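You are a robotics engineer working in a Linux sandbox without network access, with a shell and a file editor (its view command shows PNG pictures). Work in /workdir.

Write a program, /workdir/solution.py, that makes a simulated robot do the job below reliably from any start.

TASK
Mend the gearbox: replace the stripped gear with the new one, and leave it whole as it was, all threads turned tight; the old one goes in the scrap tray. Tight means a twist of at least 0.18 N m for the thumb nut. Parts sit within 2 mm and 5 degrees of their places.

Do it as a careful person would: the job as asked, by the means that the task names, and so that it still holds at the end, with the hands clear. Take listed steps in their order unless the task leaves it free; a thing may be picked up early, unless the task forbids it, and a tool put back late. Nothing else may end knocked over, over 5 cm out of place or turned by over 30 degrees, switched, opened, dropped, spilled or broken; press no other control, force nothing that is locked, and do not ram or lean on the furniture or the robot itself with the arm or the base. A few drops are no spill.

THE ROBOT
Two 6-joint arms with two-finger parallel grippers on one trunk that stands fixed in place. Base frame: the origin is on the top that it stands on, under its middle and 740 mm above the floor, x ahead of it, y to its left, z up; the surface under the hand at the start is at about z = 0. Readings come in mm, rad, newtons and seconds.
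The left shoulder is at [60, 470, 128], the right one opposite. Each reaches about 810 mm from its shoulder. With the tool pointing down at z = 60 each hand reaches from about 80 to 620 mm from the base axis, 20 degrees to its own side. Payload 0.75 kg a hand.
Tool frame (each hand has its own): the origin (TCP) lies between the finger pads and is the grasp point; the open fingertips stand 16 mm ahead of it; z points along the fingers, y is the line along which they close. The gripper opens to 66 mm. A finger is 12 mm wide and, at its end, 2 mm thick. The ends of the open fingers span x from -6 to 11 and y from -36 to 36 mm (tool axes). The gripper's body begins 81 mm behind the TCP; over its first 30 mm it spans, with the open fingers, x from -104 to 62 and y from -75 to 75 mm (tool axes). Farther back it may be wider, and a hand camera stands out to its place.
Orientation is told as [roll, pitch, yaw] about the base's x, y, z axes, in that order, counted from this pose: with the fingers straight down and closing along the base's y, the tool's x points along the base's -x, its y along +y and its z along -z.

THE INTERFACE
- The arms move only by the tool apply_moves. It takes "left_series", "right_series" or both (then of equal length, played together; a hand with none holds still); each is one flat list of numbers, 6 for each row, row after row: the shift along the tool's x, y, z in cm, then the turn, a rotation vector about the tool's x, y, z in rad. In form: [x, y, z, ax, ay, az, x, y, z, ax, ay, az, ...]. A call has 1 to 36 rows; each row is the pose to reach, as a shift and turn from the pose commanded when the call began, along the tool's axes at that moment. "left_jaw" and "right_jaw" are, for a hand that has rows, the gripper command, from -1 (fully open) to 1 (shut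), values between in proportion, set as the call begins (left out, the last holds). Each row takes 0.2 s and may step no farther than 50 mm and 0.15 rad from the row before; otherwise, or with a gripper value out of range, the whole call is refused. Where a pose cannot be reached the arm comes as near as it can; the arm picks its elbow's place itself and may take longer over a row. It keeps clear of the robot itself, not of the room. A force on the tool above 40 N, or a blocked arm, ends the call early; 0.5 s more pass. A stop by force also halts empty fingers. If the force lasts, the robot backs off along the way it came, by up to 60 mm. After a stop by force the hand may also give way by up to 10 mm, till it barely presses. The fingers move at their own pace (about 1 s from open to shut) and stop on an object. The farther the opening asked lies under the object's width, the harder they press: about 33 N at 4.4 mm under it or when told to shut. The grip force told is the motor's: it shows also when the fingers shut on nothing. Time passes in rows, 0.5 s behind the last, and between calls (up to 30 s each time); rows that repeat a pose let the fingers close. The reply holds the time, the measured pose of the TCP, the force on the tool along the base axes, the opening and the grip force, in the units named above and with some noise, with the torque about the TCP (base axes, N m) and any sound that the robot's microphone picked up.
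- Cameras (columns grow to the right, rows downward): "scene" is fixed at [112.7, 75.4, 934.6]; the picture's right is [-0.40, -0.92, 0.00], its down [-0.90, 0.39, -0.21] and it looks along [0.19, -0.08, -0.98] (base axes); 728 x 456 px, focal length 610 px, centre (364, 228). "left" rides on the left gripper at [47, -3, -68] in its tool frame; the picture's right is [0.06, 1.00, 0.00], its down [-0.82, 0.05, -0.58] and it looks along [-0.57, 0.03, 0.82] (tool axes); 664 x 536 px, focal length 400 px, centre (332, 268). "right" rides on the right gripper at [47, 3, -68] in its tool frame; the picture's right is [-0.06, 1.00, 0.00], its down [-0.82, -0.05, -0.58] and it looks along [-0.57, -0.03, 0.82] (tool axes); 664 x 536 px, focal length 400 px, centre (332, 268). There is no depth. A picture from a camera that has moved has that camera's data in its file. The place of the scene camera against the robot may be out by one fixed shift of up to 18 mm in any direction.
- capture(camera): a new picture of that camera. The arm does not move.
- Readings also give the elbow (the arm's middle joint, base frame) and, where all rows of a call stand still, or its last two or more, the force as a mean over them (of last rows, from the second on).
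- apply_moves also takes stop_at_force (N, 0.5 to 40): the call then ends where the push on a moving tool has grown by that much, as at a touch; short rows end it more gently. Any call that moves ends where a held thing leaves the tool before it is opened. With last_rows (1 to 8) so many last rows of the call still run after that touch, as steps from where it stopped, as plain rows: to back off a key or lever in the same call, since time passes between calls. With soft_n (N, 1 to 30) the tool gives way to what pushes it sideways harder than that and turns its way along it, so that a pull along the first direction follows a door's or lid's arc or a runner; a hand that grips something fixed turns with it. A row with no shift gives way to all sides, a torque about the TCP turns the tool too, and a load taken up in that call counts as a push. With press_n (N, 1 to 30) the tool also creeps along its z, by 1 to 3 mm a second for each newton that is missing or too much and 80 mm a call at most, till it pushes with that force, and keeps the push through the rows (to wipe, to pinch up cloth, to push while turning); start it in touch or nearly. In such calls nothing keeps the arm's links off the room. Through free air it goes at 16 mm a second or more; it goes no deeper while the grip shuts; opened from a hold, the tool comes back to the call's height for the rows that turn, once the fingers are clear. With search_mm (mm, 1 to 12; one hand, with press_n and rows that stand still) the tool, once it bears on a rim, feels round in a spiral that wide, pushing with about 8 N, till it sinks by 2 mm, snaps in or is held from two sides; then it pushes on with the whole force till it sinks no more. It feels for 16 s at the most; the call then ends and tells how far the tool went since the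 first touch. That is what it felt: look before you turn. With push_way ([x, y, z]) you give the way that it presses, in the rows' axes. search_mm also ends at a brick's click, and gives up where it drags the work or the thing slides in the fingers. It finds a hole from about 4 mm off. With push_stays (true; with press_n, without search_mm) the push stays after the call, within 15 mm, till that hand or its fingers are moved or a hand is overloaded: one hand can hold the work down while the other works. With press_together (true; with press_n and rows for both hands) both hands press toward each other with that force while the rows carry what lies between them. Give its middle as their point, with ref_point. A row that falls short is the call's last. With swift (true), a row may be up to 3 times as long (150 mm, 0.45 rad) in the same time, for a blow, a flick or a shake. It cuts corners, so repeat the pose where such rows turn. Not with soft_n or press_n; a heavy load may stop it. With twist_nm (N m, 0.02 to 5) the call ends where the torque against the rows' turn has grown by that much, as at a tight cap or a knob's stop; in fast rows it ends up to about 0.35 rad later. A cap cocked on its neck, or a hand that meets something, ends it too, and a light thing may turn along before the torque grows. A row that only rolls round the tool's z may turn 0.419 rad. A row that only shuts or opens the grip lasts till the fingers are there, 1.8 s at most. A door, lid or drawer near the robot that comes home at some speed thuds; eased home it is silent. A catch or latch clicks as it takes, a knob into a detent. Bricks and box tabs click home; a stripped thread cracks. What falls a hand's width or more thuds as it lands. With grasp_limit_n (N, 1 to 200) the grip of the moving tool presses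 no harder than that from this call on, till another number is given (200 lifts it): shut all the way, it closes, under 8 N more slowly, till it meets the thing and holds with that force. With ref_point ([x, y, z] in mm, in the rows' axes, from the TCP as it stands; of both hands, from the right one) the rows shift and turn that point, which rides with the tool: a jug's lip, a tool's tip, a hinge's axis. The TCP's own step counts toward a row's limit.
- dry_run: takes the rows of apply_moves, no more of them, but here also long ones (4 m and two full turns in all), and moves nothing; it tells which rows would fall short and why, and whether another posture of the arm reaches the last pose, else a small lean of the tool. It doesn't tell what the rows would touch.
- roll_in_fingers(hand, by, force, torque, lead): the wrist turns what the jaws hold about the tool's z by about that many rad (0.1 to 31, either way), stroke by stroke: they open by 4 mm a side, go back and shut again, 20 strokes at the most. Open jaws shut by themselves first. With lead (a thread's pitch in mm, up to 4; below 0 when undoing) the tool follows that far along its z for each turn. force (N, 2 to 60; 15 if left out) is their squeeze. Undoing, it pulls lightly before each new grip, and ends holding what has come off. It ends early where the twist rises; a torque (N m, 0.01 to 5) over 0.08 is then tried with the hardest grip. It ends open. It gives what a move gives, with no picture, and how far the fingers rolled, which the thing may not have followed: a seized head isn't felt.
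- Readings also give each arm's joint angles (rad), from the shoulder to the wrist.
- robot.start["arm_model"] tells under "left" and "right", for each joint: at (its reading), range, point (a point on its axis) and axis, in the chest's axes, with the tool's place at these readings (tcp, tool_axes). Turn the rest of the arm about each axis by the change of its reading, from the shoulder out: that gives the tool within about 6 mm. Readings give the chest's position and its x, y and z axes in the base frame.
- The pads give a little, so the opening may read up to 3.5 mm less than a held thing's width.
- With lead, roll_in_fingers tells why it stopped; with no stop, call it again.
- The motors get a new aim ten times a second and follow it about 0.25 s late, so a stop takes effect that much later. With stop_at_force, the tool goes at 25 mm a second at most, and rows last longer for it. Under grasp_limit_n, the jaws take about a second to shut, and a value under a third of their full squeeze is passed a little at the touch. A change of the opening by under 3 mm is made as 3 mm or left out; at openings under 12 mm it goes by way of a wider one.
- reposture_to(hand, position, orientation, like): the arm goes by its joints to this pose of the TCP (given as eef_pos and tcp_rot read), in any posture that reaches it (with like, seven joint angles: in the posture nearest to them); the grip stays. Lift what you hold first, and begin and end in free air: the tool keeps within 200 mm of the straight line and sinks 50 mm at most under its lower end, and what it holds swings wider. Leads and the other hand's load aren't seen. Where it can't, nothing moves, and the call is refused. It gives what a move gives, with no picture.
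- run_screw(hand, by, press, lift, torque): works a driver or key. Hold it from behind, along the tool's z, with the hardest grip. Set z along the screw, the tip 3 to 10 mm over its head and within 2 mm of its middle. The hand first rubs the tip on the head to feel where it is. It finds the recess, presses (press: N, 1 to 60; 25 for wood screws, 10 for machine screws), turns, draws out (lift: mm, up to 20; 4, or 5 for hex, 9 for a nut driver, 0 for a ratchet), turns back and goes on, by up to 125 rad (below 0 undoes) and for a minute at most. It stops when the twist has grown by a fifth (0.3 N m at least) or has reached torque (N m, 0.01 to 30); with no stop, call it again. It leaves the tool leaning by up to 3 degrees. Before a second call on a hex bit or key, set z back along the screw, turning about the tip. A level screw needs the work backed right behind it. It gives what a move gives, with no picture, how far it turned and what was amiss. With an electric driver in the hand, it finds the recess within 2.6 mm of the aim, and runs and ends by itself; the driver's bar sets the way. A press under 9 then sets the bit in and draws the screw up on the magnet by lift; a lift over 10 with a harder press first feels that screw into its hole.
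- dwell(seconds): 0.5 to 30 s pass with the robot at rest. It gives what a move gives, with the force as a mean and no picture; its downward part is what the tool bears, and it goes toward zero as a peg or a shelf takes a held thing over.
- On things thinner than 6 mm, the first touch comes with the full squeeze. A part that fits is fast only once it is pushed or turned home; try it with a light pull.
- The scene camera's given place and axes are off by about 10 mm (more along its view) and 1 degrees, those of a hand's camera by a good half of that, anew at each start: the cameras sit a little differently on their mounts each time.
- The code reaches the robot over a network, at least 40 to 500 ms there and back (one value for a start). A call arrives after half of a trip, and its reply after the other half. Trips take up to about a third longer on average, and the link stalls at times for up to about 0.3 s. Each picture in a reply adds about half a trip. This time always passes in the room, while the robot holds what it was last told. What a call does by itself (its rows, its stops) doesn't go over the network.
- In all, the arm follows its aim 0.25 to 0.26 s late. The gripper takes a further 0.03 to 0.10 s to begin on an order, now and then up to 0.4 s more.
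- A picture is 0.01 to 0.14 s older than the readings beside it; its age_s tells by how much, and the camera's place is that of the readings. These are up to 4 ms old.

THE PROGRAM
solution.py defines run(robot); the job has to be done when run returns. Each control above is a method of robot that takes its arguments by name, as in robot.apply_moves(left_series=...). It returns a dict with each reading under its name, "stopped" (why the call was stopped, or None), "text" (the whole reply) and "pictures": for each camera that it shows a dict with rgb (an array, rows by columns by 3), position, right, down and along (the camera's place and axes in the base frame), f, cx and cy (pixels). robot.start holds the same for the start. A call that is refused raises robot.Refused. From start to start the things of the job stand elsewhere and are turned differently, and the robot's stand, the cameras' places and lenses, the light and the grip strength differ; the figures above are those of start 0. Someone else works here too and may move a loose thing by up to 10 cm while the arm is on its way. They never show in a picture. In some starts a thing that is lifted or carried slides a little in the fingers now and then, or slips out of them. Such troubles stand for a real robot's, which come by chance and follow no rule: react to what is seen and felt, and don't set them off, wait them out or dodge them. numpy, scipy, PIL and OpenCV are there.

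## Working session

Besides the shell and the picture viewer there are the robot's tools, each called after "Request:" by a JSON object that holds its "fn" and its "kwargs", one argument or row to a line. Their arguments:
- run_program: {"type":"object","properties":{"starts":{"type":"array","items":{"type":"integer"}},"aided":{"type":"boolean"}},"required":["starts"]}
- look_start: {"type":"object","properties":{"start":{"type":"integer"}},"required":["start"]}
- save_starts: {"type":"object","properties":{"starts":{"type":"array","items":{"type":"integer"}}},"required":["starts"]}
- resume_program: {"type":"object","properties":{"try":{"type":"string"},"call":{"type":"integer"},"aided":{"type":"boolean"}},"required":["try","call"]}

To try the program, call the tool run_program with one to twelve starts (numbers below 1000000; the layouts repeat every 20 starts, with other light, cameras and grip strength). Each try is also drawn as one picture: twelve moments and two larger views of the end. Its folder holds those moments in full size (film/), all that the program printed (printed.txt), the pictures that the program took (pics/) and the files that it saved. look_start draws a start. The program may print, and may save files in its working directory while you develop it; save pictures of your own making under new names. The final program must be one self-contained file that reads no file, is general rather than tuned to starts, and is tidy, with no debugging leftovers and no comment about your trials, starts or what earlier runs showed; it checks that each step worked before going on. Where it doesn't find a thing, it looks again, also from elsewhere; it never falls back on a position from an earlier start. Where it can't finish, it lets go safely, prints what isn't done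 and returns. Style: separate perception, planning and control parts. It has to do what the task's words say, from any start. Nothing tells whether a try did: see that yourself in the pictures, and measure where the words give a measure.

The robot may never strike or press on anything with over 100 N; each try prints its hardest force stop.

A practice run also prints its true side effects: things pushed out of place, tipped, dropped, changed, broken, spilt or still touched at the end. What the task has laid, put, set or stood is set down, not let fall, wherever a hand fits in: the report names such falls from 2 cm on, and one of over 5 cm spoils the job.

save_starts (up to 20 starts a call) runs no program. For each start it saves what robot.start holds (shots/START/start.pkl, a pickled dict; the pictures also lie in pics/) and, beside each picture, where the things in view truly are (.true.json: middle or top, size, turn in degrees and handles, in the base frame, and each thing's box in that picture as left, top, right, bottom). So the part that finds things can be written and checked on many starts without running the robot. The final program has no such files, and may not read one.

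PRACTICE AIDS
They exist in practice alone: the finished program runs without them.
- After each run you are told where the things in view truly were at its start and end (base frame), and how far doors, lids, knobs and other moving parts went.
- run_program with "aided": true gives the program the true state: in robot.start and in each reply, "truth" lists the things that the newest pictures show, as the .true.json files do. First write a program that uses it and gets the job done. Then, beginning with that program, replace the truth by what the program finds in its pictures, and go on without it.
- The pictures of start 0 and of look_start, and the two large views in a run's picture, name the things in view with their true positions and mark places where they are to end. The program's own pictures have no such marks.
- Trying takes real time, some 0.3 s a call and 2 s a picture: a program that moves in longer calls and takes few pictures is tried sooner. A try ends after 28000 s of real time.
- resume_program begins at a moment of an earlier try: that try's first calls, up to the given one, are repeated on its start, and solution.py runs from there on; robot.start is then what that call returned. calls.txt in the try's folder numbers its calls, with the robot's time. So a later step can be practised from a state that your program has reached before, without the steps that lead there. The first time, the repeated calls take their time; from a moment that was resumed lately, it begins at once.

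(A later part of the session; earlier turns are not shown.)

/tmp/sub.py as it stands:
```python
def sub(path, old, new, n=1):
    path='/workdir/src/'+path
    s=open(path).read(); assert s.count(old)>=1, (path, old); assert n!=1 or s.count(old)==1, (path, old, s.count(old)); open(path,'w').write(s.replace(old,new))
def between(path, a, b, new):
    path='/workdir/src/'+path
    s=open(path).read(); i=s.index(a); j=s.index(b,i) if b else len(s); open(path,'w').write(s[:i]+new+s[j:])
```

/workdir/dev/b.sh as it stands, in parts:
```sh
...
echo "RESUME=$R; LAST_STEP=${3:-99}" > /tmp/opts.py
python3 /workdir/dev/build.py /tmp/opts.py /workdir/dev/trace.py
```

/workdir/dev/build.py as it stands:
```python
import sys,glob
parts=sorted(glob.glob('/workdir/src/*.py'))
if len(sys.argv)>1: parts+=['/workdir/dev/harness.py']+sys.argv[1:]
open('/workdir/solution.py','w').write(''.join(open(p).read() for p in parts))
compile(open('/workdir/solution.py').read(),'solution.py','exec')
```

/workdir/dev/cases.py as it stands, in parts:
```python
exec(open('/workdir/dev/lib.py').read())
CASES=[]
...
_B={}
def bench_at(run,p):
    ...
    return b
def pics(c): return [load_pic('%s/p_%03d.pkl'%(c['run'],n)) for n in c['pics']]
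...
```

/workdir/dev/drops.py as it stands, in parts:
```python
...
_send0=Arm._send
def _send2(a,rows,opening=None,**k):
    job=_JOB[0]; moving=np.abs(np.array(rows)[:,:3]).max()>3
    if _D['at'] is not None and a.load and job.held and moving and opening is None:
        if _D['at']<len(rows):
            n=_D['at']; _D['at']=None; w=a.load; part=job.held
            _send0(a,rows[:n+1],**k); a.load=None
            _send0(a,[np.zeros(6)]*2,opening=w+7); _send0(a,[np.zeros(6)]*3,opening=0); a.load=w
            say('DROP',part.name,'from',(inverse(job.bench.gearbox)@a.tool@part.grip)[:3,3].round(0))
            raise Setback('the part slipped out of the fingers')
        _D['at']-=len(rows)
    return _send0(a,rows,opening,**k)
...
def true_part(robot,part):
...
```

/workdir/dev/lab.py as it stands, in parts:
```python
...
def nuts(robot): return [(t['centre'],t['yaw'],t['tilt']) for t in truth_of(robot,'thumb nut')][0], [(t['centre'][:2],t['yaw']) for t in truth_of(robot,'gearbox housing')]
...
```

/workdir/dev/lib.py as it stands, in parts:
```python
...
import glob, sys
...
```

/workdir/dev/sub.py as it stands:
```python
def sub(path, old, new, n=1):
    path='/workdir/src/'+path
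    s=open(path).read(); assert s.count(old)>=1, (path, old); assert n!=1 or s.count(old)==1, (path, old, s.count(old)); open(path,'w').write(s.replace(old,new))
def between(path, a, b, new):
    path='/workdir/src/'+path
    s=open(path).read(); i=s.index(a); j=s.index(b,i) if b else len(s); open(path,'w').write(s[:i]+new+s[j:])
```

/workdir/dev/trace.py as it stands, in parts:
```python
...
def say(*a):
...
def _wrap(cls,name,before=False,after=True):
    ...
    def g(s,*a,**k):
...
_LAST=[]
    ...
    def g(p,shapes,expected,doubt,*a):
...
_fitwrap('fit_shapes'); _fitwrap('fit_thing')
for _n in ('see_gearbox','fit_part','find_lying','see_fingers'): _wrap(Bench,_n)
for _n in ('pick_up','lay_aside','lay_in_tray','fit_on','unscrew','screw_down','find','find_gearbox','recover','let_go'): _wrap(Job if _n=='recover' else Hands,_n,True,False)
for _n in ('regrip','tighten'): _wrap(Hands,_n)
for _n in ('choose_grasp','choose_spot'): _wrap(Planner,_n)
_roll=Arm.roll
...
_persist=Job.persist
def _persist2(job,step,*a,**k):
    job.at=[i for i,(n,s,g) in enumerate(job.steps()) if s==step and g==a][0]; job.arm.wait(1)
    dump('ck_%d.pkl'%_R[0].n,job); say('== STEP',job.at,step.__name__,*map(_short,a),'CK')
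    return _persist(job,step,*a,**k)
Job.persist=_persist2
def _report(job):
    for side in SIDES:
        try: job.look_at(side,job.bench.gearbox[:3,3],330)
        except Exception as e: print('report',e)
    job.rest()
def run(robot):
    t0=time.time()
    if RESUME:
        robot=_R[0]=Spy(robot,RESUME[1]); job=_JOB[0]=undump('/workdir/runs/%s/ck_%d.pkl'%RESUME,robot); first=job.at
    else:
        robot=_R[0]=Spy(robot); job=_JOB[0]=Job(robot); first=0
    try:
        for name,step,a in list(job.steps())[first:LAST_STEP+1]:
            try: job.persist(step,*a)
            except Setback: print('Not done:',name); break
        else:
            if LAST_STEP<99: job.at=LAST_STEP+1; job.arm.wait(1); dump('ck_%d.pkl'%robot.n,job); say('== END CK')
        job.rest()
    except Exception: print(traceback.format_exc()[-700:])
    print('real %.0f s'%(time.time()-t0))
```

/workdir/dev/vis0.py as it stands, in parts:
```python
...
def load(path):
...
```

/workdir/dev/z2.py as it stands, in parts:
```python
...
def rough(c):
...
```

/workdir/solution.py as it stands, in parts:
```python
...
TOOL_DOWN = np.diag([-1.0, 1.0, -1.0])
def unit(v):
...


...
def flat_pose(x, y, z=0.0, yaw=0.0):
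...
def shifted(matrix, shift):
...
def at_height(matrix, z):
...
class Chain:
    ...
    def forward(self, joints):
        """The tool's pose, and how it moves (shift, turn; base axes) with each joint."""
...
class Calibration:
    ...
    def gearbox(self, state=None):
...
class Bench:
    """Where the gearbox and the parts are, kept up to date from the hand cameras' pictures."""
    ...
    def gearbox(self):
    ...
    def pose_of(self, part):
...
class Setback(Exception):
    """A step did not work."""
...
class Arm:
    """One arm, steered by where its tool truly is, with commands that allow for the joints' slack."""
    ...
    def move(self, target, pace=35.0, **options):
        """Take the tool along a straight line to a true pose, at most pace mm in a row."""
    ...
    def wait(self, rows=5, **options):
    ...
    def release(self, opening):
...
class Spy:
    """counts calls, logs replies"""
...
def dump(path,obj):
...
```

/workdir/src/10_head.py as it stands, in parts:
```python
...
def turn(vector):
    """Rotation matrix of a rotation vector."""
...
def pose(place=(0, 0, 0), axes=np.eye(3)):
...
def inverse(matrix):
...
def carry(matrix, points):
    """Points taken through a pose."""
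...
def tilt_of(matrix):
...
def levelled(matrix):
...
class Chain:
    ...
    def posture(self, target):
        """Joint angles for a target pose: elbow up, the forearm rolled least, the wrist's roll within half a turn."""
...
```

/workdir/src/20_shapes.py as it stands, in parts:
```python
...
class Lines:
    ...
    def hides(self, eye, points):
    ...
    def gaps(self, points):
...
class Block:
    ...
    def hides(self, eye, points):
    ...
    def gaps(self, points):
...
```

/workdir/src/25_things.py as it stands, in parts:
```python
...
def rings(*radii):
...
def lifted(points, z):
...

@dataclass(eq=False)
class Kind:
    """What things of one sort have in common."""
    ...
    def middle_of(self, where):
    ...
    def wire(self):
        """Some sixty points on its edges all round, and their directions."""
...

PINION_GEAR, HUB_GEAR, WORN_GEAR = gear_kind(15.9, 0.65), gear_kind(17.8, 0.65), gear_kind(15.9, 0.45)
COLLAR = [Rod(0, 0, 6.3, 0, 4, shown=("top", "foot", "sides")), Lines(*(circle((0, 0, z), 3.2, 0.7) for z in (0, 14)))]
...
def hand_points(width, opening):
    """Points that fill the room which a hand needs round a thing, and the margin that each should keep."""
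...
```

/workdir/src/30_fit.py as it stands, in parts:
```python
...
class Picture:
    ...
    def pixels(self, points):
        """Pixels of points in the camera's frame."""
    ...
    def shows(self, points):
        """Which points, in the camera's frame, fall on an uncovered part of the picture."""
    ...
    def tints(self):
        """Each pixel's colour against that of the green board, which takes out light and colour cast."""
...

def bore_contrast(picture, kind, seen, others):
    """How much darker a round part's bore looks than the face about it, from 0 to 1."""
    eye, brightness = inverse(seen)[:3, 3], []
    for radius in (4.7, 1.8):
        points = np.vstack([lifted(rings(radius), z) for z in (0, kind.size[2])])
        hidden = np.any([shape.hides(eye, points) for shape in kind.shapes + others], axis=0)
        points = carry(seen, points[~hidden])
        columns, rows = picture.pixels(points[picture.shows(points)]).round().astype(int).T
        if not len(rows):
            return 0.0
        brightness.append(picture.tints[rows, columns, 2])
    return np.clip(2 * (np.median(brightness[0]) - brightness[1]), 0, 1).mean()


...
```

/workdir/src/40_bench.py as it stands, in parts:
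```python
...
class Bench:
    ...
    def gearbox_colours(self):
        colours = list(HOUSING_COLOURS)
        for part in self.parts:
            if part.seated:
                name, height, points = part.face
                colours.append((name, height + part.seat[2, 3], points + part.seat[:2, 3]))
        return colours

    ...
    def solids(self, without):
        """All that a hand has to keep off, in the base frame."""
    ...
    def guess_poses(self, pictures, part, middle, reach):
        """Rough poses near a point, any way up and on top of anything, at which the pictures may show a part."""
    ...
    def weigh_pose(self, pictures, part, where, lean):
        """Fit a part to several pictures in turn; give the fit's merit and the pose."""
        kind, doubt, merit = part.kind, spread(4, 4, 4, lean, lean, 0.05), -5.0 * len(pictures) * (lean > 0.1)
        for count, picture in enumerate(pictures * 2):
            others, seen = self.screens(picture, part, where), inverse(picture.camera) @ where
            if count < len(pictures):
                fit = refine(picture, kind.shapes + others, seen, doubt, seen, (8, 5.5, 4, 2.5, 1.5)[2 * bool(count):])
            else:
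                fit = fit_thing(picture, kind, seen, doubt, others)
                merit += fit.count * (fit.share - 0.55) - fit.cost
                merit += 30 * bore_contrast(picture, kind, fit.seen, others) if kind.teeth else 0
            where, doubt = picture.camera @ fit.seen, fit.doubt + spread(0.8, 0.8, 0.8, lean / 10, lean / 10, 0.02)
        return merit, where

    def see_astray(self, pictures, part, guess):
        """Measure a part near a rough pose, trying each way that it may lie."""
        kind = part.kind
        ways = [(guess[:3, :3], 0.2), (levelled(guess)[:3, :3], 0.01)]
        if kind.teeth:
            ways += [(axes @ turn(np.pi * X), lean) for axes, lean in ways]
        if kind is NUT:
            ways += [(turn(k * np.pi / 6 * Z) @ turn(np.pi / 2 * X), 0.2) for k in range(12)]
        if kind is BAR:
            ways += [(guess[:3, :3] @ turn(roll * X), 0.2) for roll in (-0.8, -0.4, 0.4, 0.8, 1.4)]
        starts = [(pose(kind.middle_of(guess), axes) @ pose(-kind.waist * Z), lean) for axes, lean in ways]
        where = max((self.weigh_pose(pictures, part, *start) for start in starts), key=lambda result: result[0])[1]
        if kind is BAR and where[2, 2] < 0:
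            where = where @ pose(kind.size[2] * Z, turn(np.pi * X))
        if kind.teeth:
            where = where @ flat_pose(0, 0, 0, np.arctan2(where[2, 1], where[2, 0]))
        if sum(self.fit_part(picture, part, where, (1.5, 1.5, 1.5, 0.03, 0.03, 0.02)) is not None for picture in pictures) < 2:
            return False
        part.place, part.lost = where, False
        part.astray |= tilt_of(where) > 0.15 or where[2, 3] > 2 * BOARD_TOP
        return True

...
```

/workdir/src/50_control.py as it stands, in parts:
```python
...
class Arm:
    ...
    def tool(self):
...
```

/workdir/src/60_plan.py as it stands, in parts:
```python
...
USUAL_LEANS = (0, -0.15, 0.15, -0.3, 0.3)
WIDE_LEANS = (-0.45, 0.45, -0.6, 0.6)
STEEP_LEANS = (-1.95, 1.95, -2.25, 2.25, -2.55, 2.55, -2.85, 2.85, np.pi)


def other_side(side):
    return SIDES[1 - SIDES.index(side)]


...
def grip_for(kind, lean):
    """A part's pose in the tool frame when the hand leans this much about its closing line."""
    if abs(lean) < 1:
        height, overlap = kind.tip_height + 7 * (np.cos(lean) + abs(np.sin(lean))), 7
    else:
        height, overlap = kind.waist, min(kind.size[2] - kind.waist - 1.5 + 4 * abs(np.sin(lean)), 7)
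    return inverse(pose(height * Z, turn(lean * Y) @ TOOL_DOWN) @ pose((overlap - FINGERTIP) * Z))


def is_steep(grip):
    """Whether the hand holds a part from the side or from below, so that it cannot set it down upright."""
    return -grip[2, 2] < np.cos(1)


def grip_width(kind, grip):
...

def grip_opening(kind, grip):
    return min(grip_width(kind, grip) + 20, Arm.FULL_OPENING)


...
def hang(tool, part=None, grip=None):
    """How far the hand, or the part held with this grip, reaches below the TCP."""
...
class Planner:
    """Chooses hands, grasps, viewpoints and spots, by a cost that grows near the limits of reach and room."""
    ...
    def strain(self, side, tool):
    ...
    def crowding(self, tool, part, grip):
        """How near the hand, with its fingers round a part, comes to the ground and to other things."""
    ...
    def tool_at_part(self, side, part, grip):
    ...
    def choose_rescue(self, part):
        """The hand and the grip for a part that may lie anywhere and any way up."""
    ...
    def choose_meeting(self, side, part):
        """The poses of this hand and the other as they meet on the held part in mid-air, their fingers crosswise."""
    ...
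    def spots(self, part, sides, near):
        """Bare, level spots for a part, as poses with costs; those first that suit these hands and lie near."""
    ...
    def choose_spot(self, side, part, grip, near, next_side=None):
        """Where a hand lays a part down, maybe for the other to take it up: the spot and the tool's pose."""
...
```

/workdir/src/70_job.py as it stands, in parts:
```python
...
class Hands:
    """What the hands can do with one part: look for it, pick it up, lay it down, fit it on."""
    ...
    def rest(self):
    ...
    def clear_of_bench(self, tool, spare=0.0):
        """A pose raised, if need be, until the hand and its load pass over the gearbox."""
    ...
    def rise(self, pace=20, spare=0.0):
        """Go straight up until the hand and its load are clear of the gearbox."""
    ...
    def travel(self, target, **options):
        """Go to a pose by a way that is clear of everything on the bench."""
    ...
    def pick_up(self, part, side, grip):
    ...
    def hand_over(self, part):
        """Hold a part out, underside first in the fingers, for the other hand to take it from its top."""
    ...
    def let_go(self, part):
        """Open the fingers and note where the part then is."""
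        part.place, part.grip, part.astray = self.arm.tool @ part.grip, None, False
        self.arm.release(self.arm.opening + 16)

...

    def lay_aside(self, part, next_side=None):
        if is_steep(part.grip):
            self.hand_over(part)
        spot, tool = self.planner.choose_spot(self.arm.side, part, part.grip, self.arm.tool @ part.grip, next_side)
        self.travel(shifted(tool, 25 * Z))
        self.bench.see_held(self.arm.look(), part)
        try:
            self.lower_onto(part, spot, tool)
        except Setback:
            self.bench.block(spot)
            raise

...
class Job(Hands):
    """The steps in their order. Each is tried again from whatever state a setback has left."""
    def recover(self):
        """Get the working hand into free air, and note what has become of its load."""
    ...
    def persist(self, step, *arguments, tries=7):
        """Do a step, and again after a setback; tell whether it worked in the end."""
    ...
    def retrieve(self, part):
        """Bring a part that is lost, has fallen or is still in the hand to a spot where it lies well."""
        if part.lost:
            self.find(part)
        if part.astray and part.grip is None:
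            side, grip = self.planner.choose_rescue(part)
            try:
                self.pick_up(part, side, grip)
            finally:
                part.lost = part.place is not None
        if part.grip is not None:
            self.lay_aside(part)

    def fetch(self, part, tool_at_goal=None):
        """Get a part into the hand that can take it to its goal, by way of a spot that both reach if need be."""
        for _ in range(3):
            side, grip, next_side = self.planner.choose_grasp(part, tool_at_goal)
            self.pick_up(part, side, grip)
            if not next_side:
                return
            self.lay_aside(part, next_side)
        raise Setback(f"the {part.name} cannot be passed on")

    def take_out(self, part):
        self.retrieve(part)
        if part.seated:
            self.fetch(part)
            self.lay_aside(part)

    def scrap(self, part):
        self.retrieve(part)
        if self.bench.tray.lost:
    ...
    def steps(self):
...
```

View /tmp/s.png

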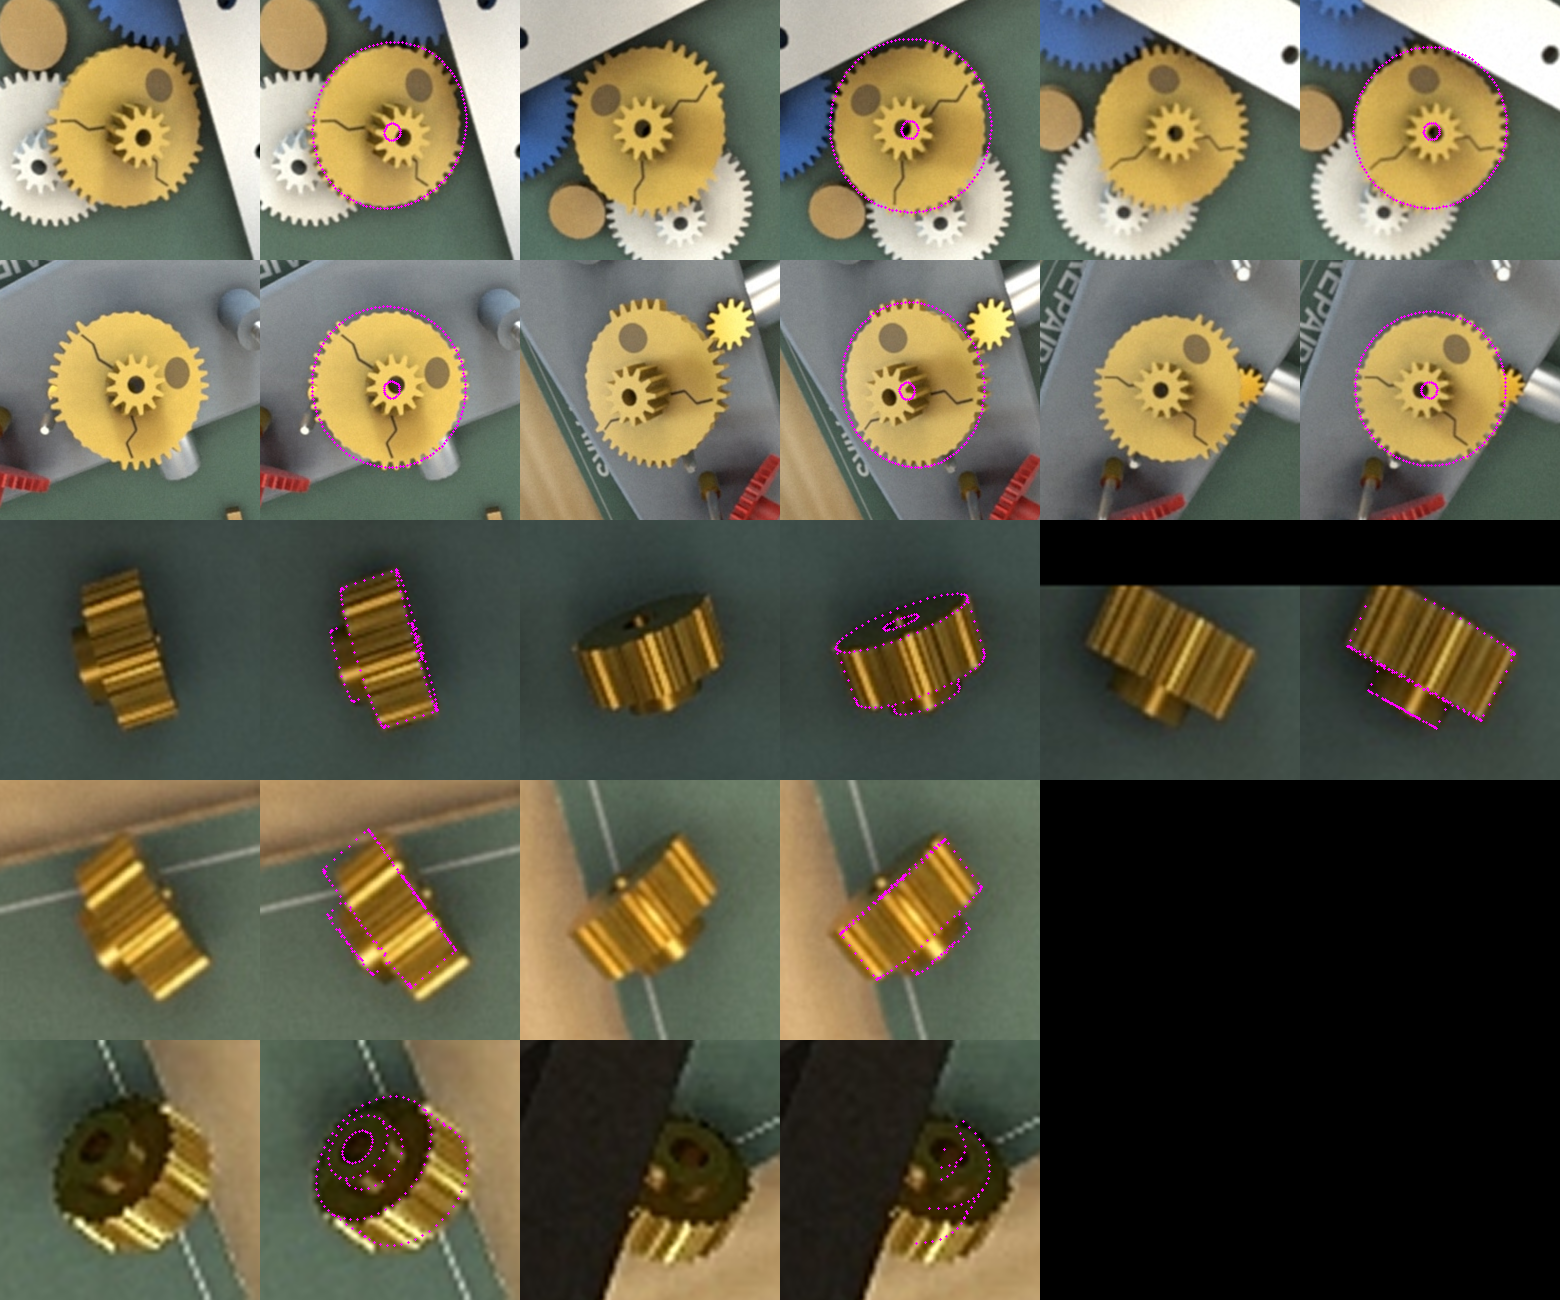

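```bash
cd /workdir; python3 - <<'E'
exec(open('/tmp/sub.py').read())
sub('40_bench.py','''        name, height, points = part.face
        points = lifted(points, height + 0.5)
''','''        name, height, points = part.face
        points = lifted(points, height + 0.5 if where[2, 2] > 0.8 else part.kind.waist)
''')
E
cat > dev/z6.py <<'E'
exec(open('/workdir/dev/cases.py').read())
from multiprocessing import Pool
R=pickle.load(open('/workdir/dev/rough.pkl','rb'))
def busy(p,kind,w,r,z):
    seen=inverse(p.camera)@w; pts=carry(seen,lifted(rings(*r),z)); pts=pts[p.shows(pts)]
    if not len(pts): return np.nan
    c,rr=p.pixels(pts).round().astype(int).T; return np.std(p.tints[rr,c,2])
def one(c):
    P=pics(c); b=bench_at(c['run'],P[0]); part=[q for q in b.parts if q.name==c['part']][0]; t=c['truth']; kind=part.kind
    G=[g for g,s in R[c['id']] if np.linalg.norm(g[:3,3]-t['centre'])<25]; guess=G[0]; use=P[-2:]+P[:1]
    ways=[(guess[:3,:3],.2),(levelled(guess)[:3,:3],.01)]; ways+=[(a@turn(np.pi*X),l) for a,l in ways]
    F=[b.weigh_pose(use,part,pose(kind.middle_of(guess),a)@pose(-kind.waist*Z),l) for a,l in ways]; o=''
    for sgn in (1,-1):
        m,w=max([f for f in F if f[1][2,2]*sgn>0],key=lambda f:f[0])
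        o+=' | %4.0f t%3.0f k%.2f busy %s'%(m,np.degrees(tilt_of(w)),np.mean([bore_contrast(p,kind,inverse(p.camera)@w,[]) for p in use]),np.array([busy(p,kind,w,(6.5,8,9.5,11,12.5),0 if sgn<0 else 20) for p in use]))
    return '%s %-9s t%3d%s'%(c['id'],c['part'][:9],t['tilt'],o)
if __name__=='__main__':
    cv2.setNumThreads(1)
    with Pool(2) as pool:
        for l in pool.imap(one,[c for c in CASES if 'gear' in c['part']]): print(l,flush=True)
E
OMP_NUM_THREADS=1 python3 dev/z6.py
```

```text
113#388 red gear  t  0 |  338 t  0 k0.79 busy [0.17 0.17 0.22] |  295 t180 k0.08 busy [0.22 0.2  0.26]
113#410 red gear  t  0 |  345 t  0 k0.79 busy [0.18 0.15 0.21] |  292 t180 k0.12 busy [0.2  0.2  0.25]
113#440 red gear  t  0 |  379 t  0 k0.99 busy [0.22 0.18 0.22] |  273 t180 k0.15 busy [0.29 0.27 0.33]
113#474 red gear  t  0 |  360 t  0 k1.00 busy [0.19 0.19 0.2 ] |  265 t180 k0.10 busy [0.28 0.29 0.32]
113#498 blue gear t  0 |  297 t  0 k0.51 busy [0.21 0.13 0.22] |  265 t180 k0.06 busy [0.18 0.14 0.21]
113#540 blue gear t  0 |  360 t  0 k0.96 busy [0.21 0.16 0.21] |  263 t180 k0.17 busy [0.27 0.2  0.27]
113#572 blue gear t  0 |  363 t  0 k1.00 busy [0.21 0.18 0.18] |  262 t180 k0.16 busy [0.27 0.22 0.25]
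113#597 stripped  t180 |  123 t  8 k0.47 busy [0.03 0.06 0.12] |  231 t179 k1.00 busy [0.03 0.01 0.02]
113#622 new gear  t 10 |  388 t 10 k1.00 busy [0.22 0.16 0.22] |  284 t170 k0.45 busy [0.25 0.18 0.25]
113#651 new gear  t  0 |  342 t  0 k0.98 busy [0.19 0.13 0.14] |  238 t180 k0.06 busy [0.26 0.2  0.22]
113#677 new gear  t  0 |  309 t  0 k0.47 busy [0.22 0.19 0.22] |  265 t180 k0.08 busy [0.19 0.16 0.2 ]
117#425 red gear  t  0 |  369 t  0 k1.00 busy [0.18 0.15 0.19] |  265 t180 k0.27 busy [0.23 0.2  0.3 ]
117#453 red gear  t  0 |  328 t  0 k0.75 busy [0.14 0.1  0.13] |  282 t180 k0.00 busy [0.16 0.15 0.17]
121#424 red gear  t  0 |  371 t  0 k1.00 busy [0.09 0.1  0.09] |  247 t180 k0.05 busy [0.26 0.23 0.26]
121#453 red gear  t 59 |  166 t 62 k0.34 busy [0.15 0.16 0.06] |  119 t118 k0.01 busy [0.15 0.14 0.08]
121#477 blue gear t  0 |  343 t  0 k0.89 busy [0.14 0.18 0.16] |  252 t179 k0.14 busy [0.19 0.22 0.23]
121#503 blue gear t  9 |  331 t  9 k0.90 busy [0.16 0.21 0.18] |  233 t171 k0.09 busy [0.19 0.31 0.25]
121#532 blue gear t  9 |  342 t  8 k1.00 busy [0.14 0.22 0.16] |  264 t172 k0.42 busy [0.15 0.25 0.18]
121#562 blue gear t  0 |  344 t  0 k0.96 busy [0.13 0.17 0.14] |  249 t179 k0.14 busy [0.21 0.19 0.22]
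121#587 stripped  t 20 |  133 t 10 k0.32 busy [0.23 0.22 0.13] |  163 t163 k0.50 busy [0.31 0.22 0.16]
121#614 stripped  t 28 |  201 t 28 k1.00 busy [0.21 0.25 0.18] |   99 t152 k0.41 busy [0.23 0.37 0.22]
121#642 new gear  t 16 |  297 t 16 k0.91 busy [0.11 0.17 0.12] |  168 t165 k0.15 busy [0.3  0.31 0.2 ]
121#670 new gear  t  0 |  321 t  0 k0.70 busy [0.12 0.14 0.14] |  275 t180 k0.03 busy [0.15 0.17 0.15]
121#699 new gear  t  4 |  280 t  5 k0.97 busy [0.16 0.15 0.1 ] |  181 t179 k0.09 busy [0.27 0.18 0.2 ]
121#724 new gear  t146 |  230 t 34 k0.02 busy [0.18 0.19 0.18] |  395 t146 k1.00 busy [0. 0. 0.]
126#425 red gear  t  0 |  282 t  0 k0.67 busy [0.08 0.08 0.11] |  263 t180 k0.10 busy [0.13 0.12 0.15]
128#443 red gear  t  0 |  355 t  0 k0.99 busy [0.14 0.12 0.13] |  256 t180 k0.26 busy [0.18 0.15 0.21]
```

```bash
cd /workdir; python3 - <<'E'
exec(open('/tmp/sub.py').read())
between('30_fit.py','def bore_contrast','@dataclass\nclass Fit','''def plain_underside(picture, seen, others):
    """Above zero if a gear that is taken to show its underside is plain about its bore; below, if a hub stands there."""
    eye, points = inverse(seen)[:3, 3], lifted(rings(6.5, 8, 9.5, 11, 12.5), 0)
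    points = carry(seen, points[~np.any([shape.hides(eye, points) for shape in others], axis=0)])
    columns, rows = picture.pixels(points[picture.shows(points)]).round().astype(int).T
    return 0.07 - np.std(picture.tints[rows, columns, 2]) if eye[2] < 0 and len(rows) > 20 else 0.0


''')
sub('40_bench.py','''                merit += 30 * bore_contrast(picture, kind, fit.seen, others) if kind.teeth else 0
''','''                merit += 400 * plain_underside(picture, fit.seen, others) if kind in GEARS else 0
''')
sub('25_things.py','''PINION_GEAR, HUB_GEAR, WORN_GEAR = gear_kind''','''GEARS = PINION_GEAR, HUB_GEAR, WORN_GEAR = gear_kind''')
sub('40_bench.py','''        if kind.teeth:
            ways += [(axes @ turn(np.pi * X), lean) for axes, lean in ways]
''','''        if kind in GEARS:
            ways += [(guess[:3, :3] @ turn(0.25 * way), 0.2) for way in (X, Y, -X, -Y)]
        if kind.teeth:
            ways += [(axes @ turn(np.pi * X), lean) for axes, lean in ways]
''')
E
OMP_NUM_THREADS=1 python3 dev/z4.py stripped '121#453' '121#724' '126#122' '121#152'
cat > dev/z7.py <<'E'
exec(open('/workdir/dev/cases.py').read())
from multiprocessing import Pool
def one(c):
    P=pics(c); b=bench_at(c['run'],P[0]); part=[q for q in b.parts if q.name==c['part']][0]; t=c['truth']; pl=Planner(b)
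    G=b.guess_poses(P[-2:]+P[:1],part,np.array(t['centre']),20)
    if not G or not b.see_astray(P[-2:]+P[:1] if part.kind.teeth else P[:3],part,G[0]): return c['id']+' unseen'
    t0=time.time(); o='%s %-9s t%3d at %s'%(c['id'],c['part'][:9],np.degrees(tilt_of(part.place)),carry(inverse(b.gearbox),part.place[:3,3]).round(0))
    try:
        side,grip=pl.choose_rescue(part); cost,tool=pl.tool_at_part(side,part,grip)
        o+=' %s lean %.2f tilt %.2f cost %.0f crowd %.0f q %s %.0fs'%(side,np.arccos(-grip[2,2]),np.pi-tilt_of(tool),cost,pl.crowding(tool,part,grip),pl.chains[side].posture(tool)[3:].round(1),time.time()-t0)
        if is_steep(grip):
            part.grip=grip; t0=time.time(); offer,take=pl.choose_meeting(side,part)
            o+='\n      meet %s %s  %s %s %.0fs'%(offer[:3,2],pl.chains[side].posture(offer),take[:3,2],pl.chains[other_side(side)].posture(take),time.time()-t0)
    except Setback as e: o+=' !! %s'%e
    return o
if __name__=='__main__':
    cv2.setNumThreads(1)
    with Pool(2) as pool:
        for l in pool.imap(one,[c for c in CASES if c['truth'] and c['truth']['centre'][2]>-20 and (c['truth']['tilt']>8 or c['truth']['centre'][2]>35)]): print(l,flush=True)
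E
OMP_NUM_THREADS=1 python3 dev/z7.py 2>&1 | tail -60
```

```text
113#597 stripped  t180 | d 14 ok d 4 t176  3/5s
121#152 left nut  t  0 | d  3 ok d 3 t 13 BAD 3/5s
121#453 red gear  t 59 | d  3 ok d 4 t 61  3/6s
121#587 stripped  t 20 | d  5 ok d 4 t 18  3/5s
121#614 stripped  t 28 | d  5 ok d 3 t 28  3/6s
121#724 new gear  t146 | d 18 ok d 4 t146  3/6s
126#122 left nut  t 90 | d  4 ok d 4 t 91  4/5s
113#125 left nut  t178 at [-127.   19.   28.] left lean 2.85 tilt 0.31 cost 3 crowd 3 q [ 0.3  0.7 -1.1] 1s
      meet [ 0.   -0.98  0.21] [ 0.87  0.18  2.   -0.81 -1.06  0.65]  [0.   1.   0.08] [ 0.83  0.08  2.04 -0.98 -0.95 -0.78] 2s
113#227 right nut t179 at [-127.   21.   28.] left lean 2.85 tilt 0.30 cost 4 crowd 4 q [ 0.4  0.8 -1.2] 2s
      meet [ 0.   -0.98  0.21] [ 0.87  0.18  2.   -0.81 -1.06  0.65]  [0.   1.   0.08] [ 0.83  0.08  2.04 -0.98 -0.95 -0.78] 3s
113#287 bar       t  0 at [-0.  0. 85.] left lean 0.00 tilt 0.01 cost 0 crowd 0 q [-0.   1.4 -0.5] 0s
113#343 bar       t  0 at [-1.  0. 85.] left lean 0.00 tilt 0.01 cost 0 crowd 0 q [-0.   1.4 -0.5] 0s
113#388 red gear  t  0 at [40.  0. 65.] right lean 0.00 tilt 0.00 cost 0 crowd 0 q [-0.   1.4  0.2] 1s
113#410 red gear  t  0 at [40.  0. 65.] right lean 0.00 tilt 0.00 cost 0 crowd 0 q [0.  1.4 0.1] 1s
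113#498 blue gear t  0 at [-0. -0. 57.] left lean 0.00 tilt 0.00 cost 0 crowd 0 q [-0.   1.3  0. ] 1s
113#597 stripped  t179 at [ -16. -119.   18.] left lean 3.14 tilt 0.01 cost 0 crowd 0 q [-0.  1.  0.] 1s
      meet [ 0.   -0.9  -0.44] [ 0.9   0.05  1.71  1.09  0.68 -0.13]  [0.   0.9  0.44] [ 0.85  0.29  2.09 -0.64 -1.42  0.08] 2s
113#622 new gear  t  9 at [-62.  24.  53.] left lean 0.00 tilt 0.17 cost 0 crowd 0 q [ 0.   1.  -0.6] 1s
113#677 new gear  t  0 at [-40.  -0.  49.] left lean 0.00 tilt 0.00 cost 0 crowd 0 q [0.  1.2 0.1] 1s
114#125 left nut  t179 at [-201.  309.   15.] left lean 3.14 tilt 0.01 cost 16 crowd 9 q [ 0.   1.3 -0.1] 1s
      meet [ 0.   -0.9  -0.44] [ 0.9   0.05  1.71  1.09  0.68 -0.13]  [0.   0.9  0.44] [ 0.86  0.3   2.07 -0.63 -1.4   0.08] 3s
117#135 left nut  t179 at [ -99. -137.   27.] left lean 3.14 tilt 0.01 cost 0 crowd 0 q [-0.   0.9 -0.1] 1s
      meet [ 0.   -0.9  -0.44] [ 0.9   0.05  1.71  1.09  0.68 -0.13]  [0.   0.9  0.44] [ 0.86  0.3   2.07 -0.63 -1.4   0.08] 2s
117#393 bar       t  0 at [-82. -38.  46.] left lean 0.30 tilt 0.30 cost 28 crowd 27 q [-0.3  1.3 -1.1] 0s
117#453 red gear  t  0 at [38. -0. 64.] left lean 0.15 tilt 0.14 cost 0 crowd 0 q [0.  1.2 0. ] 1s
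120#172 left nut  t178 at [-133.    2.   26.] left lean 2.55 tilt 0.61 cost 18 crowd 12 q [0.9 0.6 1.3] 2s
      meet [ 0.   -0.98  0.21] [ 0.87  0.18  2.   -0.8  -1.06 -1.32]  [0.52 0.86 0.04] [ 1.16 -0.04  2.15  0.24 -0.59 -0.65] 2s
120#344 right nut t  0 at [94.  0. 99.] right lean 0.00 tilt 0.01 cost 0 crowd 0 q [-0.   1.4  0.2] 1s
121#184 left nut  t178 at [-129.   -1.   26.] left lean 2.55 tilt 0.61 cost 20 crowd 13 q [1.1 0.5 1.3] 1s
      meet [ 0.   -0.98  0.21] [ 0.87  0.18  2.   -0.8  -1.06 -1.32]  [0.52 0.86 0.04] [ 1.16 -0.04  2.15  0.24 -0.59 -0.64] 2s
121#308 right nut t179 at [-130.   -1.   26.] left lean 2.55 tilt 0.60 cost 31 crowd 14 q [1.2 0.4 1.4] 1s
      meet [ 0.   -0.98  0.21] [ 0.87  0.18  2.   -0.8  -1.06 -1.32]  [0.52 0.86 0.04] [ 1.16 -0.04  2.15  0.24 -0.59 -0.64] 2s
121#332 bar       t  0 at [-1.  1. 85.] left lean 0.00 tilt 0.01 cost 0 crowd 0 q [-0.   1.3 -0.4] 0s
121#398 bar       t 40 at [-123.   42.   60.] left lean 0.15 tilt 0.62 cost 8 crowd 0 q [ 0.3  1.8 -1.6] 0s
121#424 red gear  t  0 at [15. -0. 97.] left lean 0.00 tilt 0.00 cost 0 crowd 0 q [-0.   1.4  0.1] 1s
121#453 red gear  t 58 at [48. 14. 70.] right lean 0.45 tilt 0.62 cost 9 crowd 0 q [ 0.6  1.3 -2.2] 0s
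121#503 blue gear t  2 at [-183.   -2.   17.] left lean 0.00 tilt 0.04 cost 0 crowd 0 q [-0.   0.9  0.1] 0s
121#532 blue gear t  8 at [-207.   -2.   18.] left lean 0.00 tilt 0.15 cost 0 crowd 0 q [-0.1  0.8 -0.1] 1s
121#587 stripped  t 18 at [-227.   58.   19.] left lean 0.00 tilt 0.32 cost 0 crowd 0 q [ 0.3  0.6 -0.1] 0s
121#614 stripped  t 28 at [-40.  -0.  93.] left lean 0.15 tilt 0.34 cost 0 crowd 0 q [-0.2  0.9  0.6] 0s
121#642 new gear  t 16 at [-248.   67.   20.] left lean 0.00 tilt 0.28 cost 0 crowd 0 q [-0.1  1.2  0.1] 0s
121#670 new gear  t  0 at [-40.  -0.  69.] left lean 0.00 tilt 0.00 cost 0 crowd 0 q [-0.   1.2  0.1] 1s
121#724 new gear  t146 at [-75. -32.  70.] left lean 2.55 tilt 0.22 cost 0 crowd 0 q [0.2 0.9 1.1] 1s
      meet [ 0.   -0.78 -0.62] [ 0.94  0.1   1.52  0.67  0.84 -0.91]  [-0.    1.    0.08] [ 0.81  0.08  2.07 -0.97 -0.98 -0.81] 2s
124#117 left nut  t  0 at [-93.   1.  97.] left lean 0.00 tilt 0.00 cost 0 crowd 0 q [ 0.   1.4 -0. ] 1s
126#122 left nut  t 90 at [-176.  -13.   24.] left lean 1.95 tilt 0.36 cost 56 crowd 55 q [-0.2  1.3 -0.3] 1s
      meet [ 0.   -0.9  -0.44] [0.9  0.05 1.71 1.09 0.68 1.05]  [ 0.66  0.62 -0.43] [ 1.3  -0.03  1.81 -1.07  0.56 -1.1 ] 2s
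126#258 right nut t179 at [132. -96.  27.] right lean 3.14 tilt 0.02 cost 0 crowd 0 q [-0.   1.1 -0.6] 1s
      meet [ 0.    0.9  -0.44] [ 0.9   0.05  1.71  1.09  0.68 -0.13]  [ 0.   -0.9   0.44] [ 0.86  0.3   2.07 -0.63 -1.4   0.08] 2s
126#382 bar       t  0 at [-1.  0. 85.] left lean 0.00 tilt 0.01 cost 0 crowd 0 q [-0.   1.3 -0.6] 0s
126#425 red gear  t  0 at [39.  0. 65.] left lean 0.00 tilt 0.00 cost 0 crowd 0 q [-0.   1.3  0. ] 1s
128#125 left nut  t 97 at [-134. -113.   22.] left lean 1.95 tilt 0.26 cost 34 crowd 34 q [-0.   1.2 -0.1] 1s
      meet [ 0.   -0.9  -0.44] [0.9  0.06 1.71 1.09 0.68 1.04]  [ 0.66  0.62 -0.43] [ 1.3  -0.03  1.81 -1.07  0.56 -1.1 ] 2s
129#134 left nut  t  0 at [-94.  -0.  99.] right lean 0.15 tilt 0.15 cost 0 crowd 0 q [-0.   1.3  0.2] 1s
135#173 left nut  t  0 at [-93.   1.  99.] left lean 0.15 tilt 0.15 cost 0 crowd 0 q [-0.   1.3  0. ] 0s
```

```bash
cd /workdir; cat > /tmp/q.py <<'E'
exec(open('/workdir/dev/cases.py').read())
for c in CASES:
  if c['id'] in ('126#122','128#125','117#393','114#125'):
    P=pics(c); b=bench_at(c['run'],P[0]); part=[q for q in b.parts if q.name==c['part']][0]; t=c['truth']; pl=Planner(b)
    G=b.guess_poses(P[-2:]+P[:1],part,np.array(t['centre']),20); b.see_astray(P[-2:]+P[:1],part,G[0])
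    side,grip=pl.choose_rescue(part); cost,tool=pl.tool_at_part(side,part,grip)
    pts,m=hand_points(grip_width(part.kind,grip),grip_opening(part.kind,grip)); w=carry(tool,pts)
    g=np.array([w[:,2]-min(10,carry(tool@grip,part.kind.wire[0])[:,2].min())]+[s.gaps(w) for s in b.solids(part)]); i,j=np.unravel_index((g/m).argmin(),g.shape)
    print(c['id'],len(pts),'solid',i,'pt',pts[j],w[j],carry(inverse(b.gearbox),w[j]),'gap',g[i,j],tool[2],[ (q.name,carry(inverse(b.gearbox),q.place[:3,3]).round()) for q in b.parts if q.place is not None])
E
python3 /tmp/q.py
```

```text
114#125 2494 solid 0 pt [  8.   -11.85  16.  ] [560.47 263.65   2.22] [-196.59  295.2     2.22] gap 1.5272831467904187 [-0.01 -0.   -1.   18.27] [('left nut', array([-201.,  309.,   15.])), ('new gear', array([-241.,   86.,   14.])), ('scrap tray', array([248.,   4.,   9.]))]
117#393 2494 solid 5 pt [-3.48 28.52 12.  ] [350.84 110.43  53.34] [-68.51 -11.99  53.34] gap 0.335141576527235 [ 0.44  0.02 -0.9  65.15] [('left nut', array([-95.,  -9., 118.])), ('right nut', array([155.,  -0.,  13.])), ('bar', array([-81., -38.,  46.])), ('new gear', array([-131., -164.,    9.])), ('scrap tray', array([217., 112.,   9.]))]
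126#122 2494 solid 3 pt [-56.57 -17.31 -81.  ] [322.69 191.07  87.87] [-98.82  -4.87  87.87] gap -2.871207470868981 [ 0.36 -0.   -0.93 32.24] [('left nut', array([-176.,  -13.,   24.])), ('new gear', array([-249.,  -30.,   14.])), ('scrap tray', array([277., -34.,   7.]))]
128#125 2494 solid 3 pt [-80.29  75.   -81.  ] [356.46 103.8   87.25] [-67.65 -15.35  87.25] gap 0.3530166912199775 [ 0.25  0.   -0.97 29.16] [('left nut', array([-134., -113.,   22.])), ('new gear', array([-237.,  -32.,   13.])), ('scrap tray', array([258., -43.,   9.]))]
```

```bash
cd /workdir; python3 - <<'E'
exec(open('/tmp/sub.py').read())
between('60_plan.py','WIDE_LEANS =','def other_side','''WIDE_LEANS = (-0.45, 0.45, -0.6, 0.6)
STEEP_LEANS = (-1.3, 1.3, -1.57, 1.57, -2.0, 2.0, -2.3, 2.3, -2.6, 2.6, -2.9, 2.9, np.pi)
SIDEWAYS, UNDERNEATH = 1.0, 1.8     # the leans from which a grip counts as one from the side, or from below


''')
sub('60_plan.py','    if abs(lean) < 1:','    if abs(lean) < SIDEWAYS:')
between('60_plan.py','def is_steep','def grip_opening','''def lean_of(grip):
    return np.arctan2(grip[0, 2], -grip[2, 2])


def grip_width(kind, grip):
    return kind.width if abs(lean_of(grip)) < SIDEWAYS else kind.rim_width


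''')
sub('70_job.py','''        if is_steep(part.grip):
            self.hand_over(part)
''','''        if abs(lean_of(part.grip)) > UNDERNEATH:
            self.hand_over(part)
        if abs(lean_of(part.grip)) > SIDEWAYS:
            self.tip_down(part)
            return
''')
sub('70_job.py','''    def lay_aside(self''','''    def tip_down(self, part):
        """Set a part that is held from the side on the edge of its underside, from where it tips upright."""
        nearest = grip_for(part.kind, np.clip(lean_of(part.grip), -0.6, 0.6))
        spot, tool = self.planner.choose_spot(self.arm.side, part, nearest, self.arm.tool)
        tool = at_height(tool, spot[2, 3] + hang(tool, part, part.grip))
        self.travel(shifted(tool, 20 * Z))
        self.arm.move(tool, 4, free=False)
        self.let_go(part)
        part.lost = True
        self.arm.move(self.arm.tool @ pose(-40 * Z), 10, free=False)

    def lay_aside(self''')
between('70_job.py','''        if part.lost:
            self.find(part)
        if part.astray and''','    def fetch(self','''        for _ in range(3):
            if part.lost:
                self.find(part)
            if part.astray and part.grip is None:
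                side, grip = self.planner.choose_rescue(part)
                try:
                    self.pick_up(part, side, grip)
                finally:
                    part.lost = part.place is not None
            if part.grip is not None:
                self.lay_aside(part)
            if not part.lost:
                return
        raise Setback(f"the {part.name} does not come to lie upright")

''')
sub('70_job.py','''        self.arm.release(self.arm.opening + 16)''','''        self.arm.release(min(self.arm.opening + 16, Arm.FULL_OPENING))''')
E
sed -i 's/if is_steep(grip):/if abs(lean_of(grip))>UNDERNEATH:/' dev/z7.py
cat > dev/trace.py.new <<'E'
E
rm dev/trace.py.new
python3 - <<'E'
p='/workdir/dev/trace.py'; s=open(p).read()
s=s.replace("('see_gearbox','fit_part','find_lying','see_fingers')","('see_gearbox','fit_part','find_lying','see_fingers','see_astray')")
s=s.replace("'recover','let_go'): _wrap(Job if _n=='recover' else Hands,_n,True,False)","'recover','let_go','hand_over','tip_down','examine','inspect'): _wrap(Job if _n in ('recover','inspect') else Hands,_n,True,False)")
s=s.replace("('choose_grasp','choose_spot')","('choose_grasp','choose_spot','choose_rescue')")
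s=s.replace("""    job.at=[i for i,(n,s,g) in enumerate(job.steps()) if s==step and g==a][0]; job.arm.wait(1)
""","""    at=[i for i,(n,s,g) in enumerate(job.steps()) if s==step and g==a]
    if not at: return _persist(job,step,*a,**k)
    job.at=at[0]; job.arm.wait(1)
""")
s=s.replace("""            try: job.persist(step,*a)
            except Setback: print('Not done:',name); break
""","""            if not job.persist(step,*a): print('Not done:',name); break
""")
s=s.replace("""        job.rest()
    except Exception""","""        if not job.persist(job.withdraw,tries=3): job.persist(job.abandon,tries=2)
    except Exception""")
s=s.replace("""def _report(job):""","""_swing=Arm.swing
def _swing2(a,goal):
    _swing(a,goal); say('  swing',a.side,goal,'lag mrad',(1000*(a.joints-goal)).round(0),'lever',a.chain.forward(goal)[1][2].round(0))
Arm.swing=_swing2
_wp=Bench.weigh_pose
def _wp2(b,*a):
    n=len(_LAST); r=_wp(b,*a); del _LAST[n:]; return r
Bench.weigh_pose=_wp2
def _report(job):""")
open(p,'w').write(s)
p='/workdir/dev/drops.py'; s=open(p).read()
s=s.replace("_send0(a,[np.zeros(6)]*3,opening=0)","_send0(a,[np.zeros(6)]*5,opening=0)")
open(p,'w').write(s)
E
cat > dev/x21.py <<'E'

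def run(robot):
    """toss parts in awkward ways, then retrieve them"""
    t0=time.time(); robot=_R[0]=Spy(robot); job=_JOB[0]=Job(robot); b=job.bench
    rnd=random.Random(int(abs(robot.start['left_eef_pos'][0]*1000+robot.start['right_eef_pos'][1]*77)))
    def truth(part):
        t=true_part(robot,part); return t and (carry(inverse(b.gearbox),t['centre']).round(0),t.get('tilt'))
    find=job.find
    def find2(part):
        find(part); w=b.pose_of(part); part_place=part.place; part.place=w
        say('FOUND',part.name,carry(inverse(b.gearbox),carry(w,part.kind.size[2]/2*Z)).round(0),'%.0f'%np.degrees(tilt_of(w)),'seated'*part.seated,'TRUE',truth(part)); part.place=part_place
    Hands.find=(lambda f: lambda s,p: (f(s,p),told(p))[0])(Hands.find)
    def told(part):
        w=b.pose_of(part); keep=part.place; part.place=w
        say('FOUND',part.name,carry(inverse(b.gearbox),carry(w,part.kind.size[2]/2*Z)).round(0),'%.0f'%np.degrees(tilt_of(w)),'seated'*part.seated,'TRUE',truth(part)); part.place=keep
    def toss(part,tilt):
        job.fetch(part); arm=job.arm; side=arm.side; way=1 if side=='left' else -1
        spot=job.planner.spots(part,{side},b.gearbox@flat_pose(-way*170,-40))[0][1]
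        away=unit((spot[:3,3]-arm.chain.shoulder)*(1,1,0)); best=None
        for yaw,roll in product(np.arange(-3,3,.4),(0,np.pi)):
            tool=pose(spot[:3,3],turn(yaw*Z)@turn(tilt*Y)@TOOL_DOWN@turn(roll*Z)); tool=at_height(tool,10+hang(tool,part,part.grip)+(18 if tilt>.5 else 60))
            if tool[2,3]>120: continue
            c=job.planner.strain(side,tool)+job.planner.crowding(tool,part,part.grip)+job.planner.strain(side,job.clear_of_bench(tool))
            if best is None or c<best[0]: best=c,tool
        say('TOSS',part.name,tilt,'cost %.0f'%best[0],best[1][:3,3])
        if best[0]>30: job.lay_aside(part); return
        job.travel(best[1]); job.let_go(part); part.lost=part.astray=True; job.rise()
    try:
        job.persist(job.survey); nut=b.nuts[rnd.randrange(2)]; job.persist(job.take_out,nut); done=[]
        for rep in range(12):
            if time.time()-t0>1500: break
            part=(nut,b.new)[(rep+rnd.randrange(2)*0+(nut is b.nuts[0]))%2]
            if part.lost: continue
            try: toss(part,rnd.uniform(1.3,1.9) if part is nut else rnd.uniform(1.75,2.0))
            except Setback as e: job.recover()
            job.arm.wait(1); dump('ck_%d.pkl'%robot.n,job); say('== RETRIEVE',part.name,'CK')
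            ok=job.persist(job.retrieve,part,tries=4); say('RESULT',ok,part.place is not None and truth(part)); done.append(part.name[-4:]+':'+str(ok))
            if part.grip is not None: break
        job.persist(job.withdraw,tries=2); print(*done)
    except Exception: print(traceback.format_exc()[-600:])
    print('real %.0f s'%(time.time()-t0))
E
echo "RESUME=None; LAST_STEP=99" > /tmp/opts.py; python3 dev/build.py /tmp/opts.py dev/trace.py dev/drops.py dev/x21.py; OMP_NUM_THREADS=1 python3 dev/z7.py 2>&1 | grep -A1 "t 9[0-9]\|!!"; python3 -m pyflakes solution.py 2>/dev/null | head
```

```text
126#122 left nut  t 90 at [-176.  -13.   24.] left lean 1.30 tilt 0.29 cost 0 crowd 0 q [ 0.3  0.6 -0.9] 1s
126#258 right nut t179 at [132. -96.  27.] right lean 3.14 tilt 0.02 cost 0 crowd 0 q [-0.   1.1 -0.6] 1s
--
128#125 left nut  t 97 at [-134. -113.   22.] left lean 1.57 tilt 0.12 cost 0 crowd 0 q [ 0.   0.8 -0.2] 3s
129#134 left nut  t  0 at [-94.  -0.  99.] right lean 0.15 tilt 0.15 cost 0 crowd 0 q [-0.   1.3  0.2] 2s
```

```bash
cd /workdir; sed -i 's/t0>1500/t0>700/' dev/x21.py; python3 dev/build.py /tmp/opts.py dev/trace.py dev/drops.py dev/x21.py
```

```text
(no output)
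```

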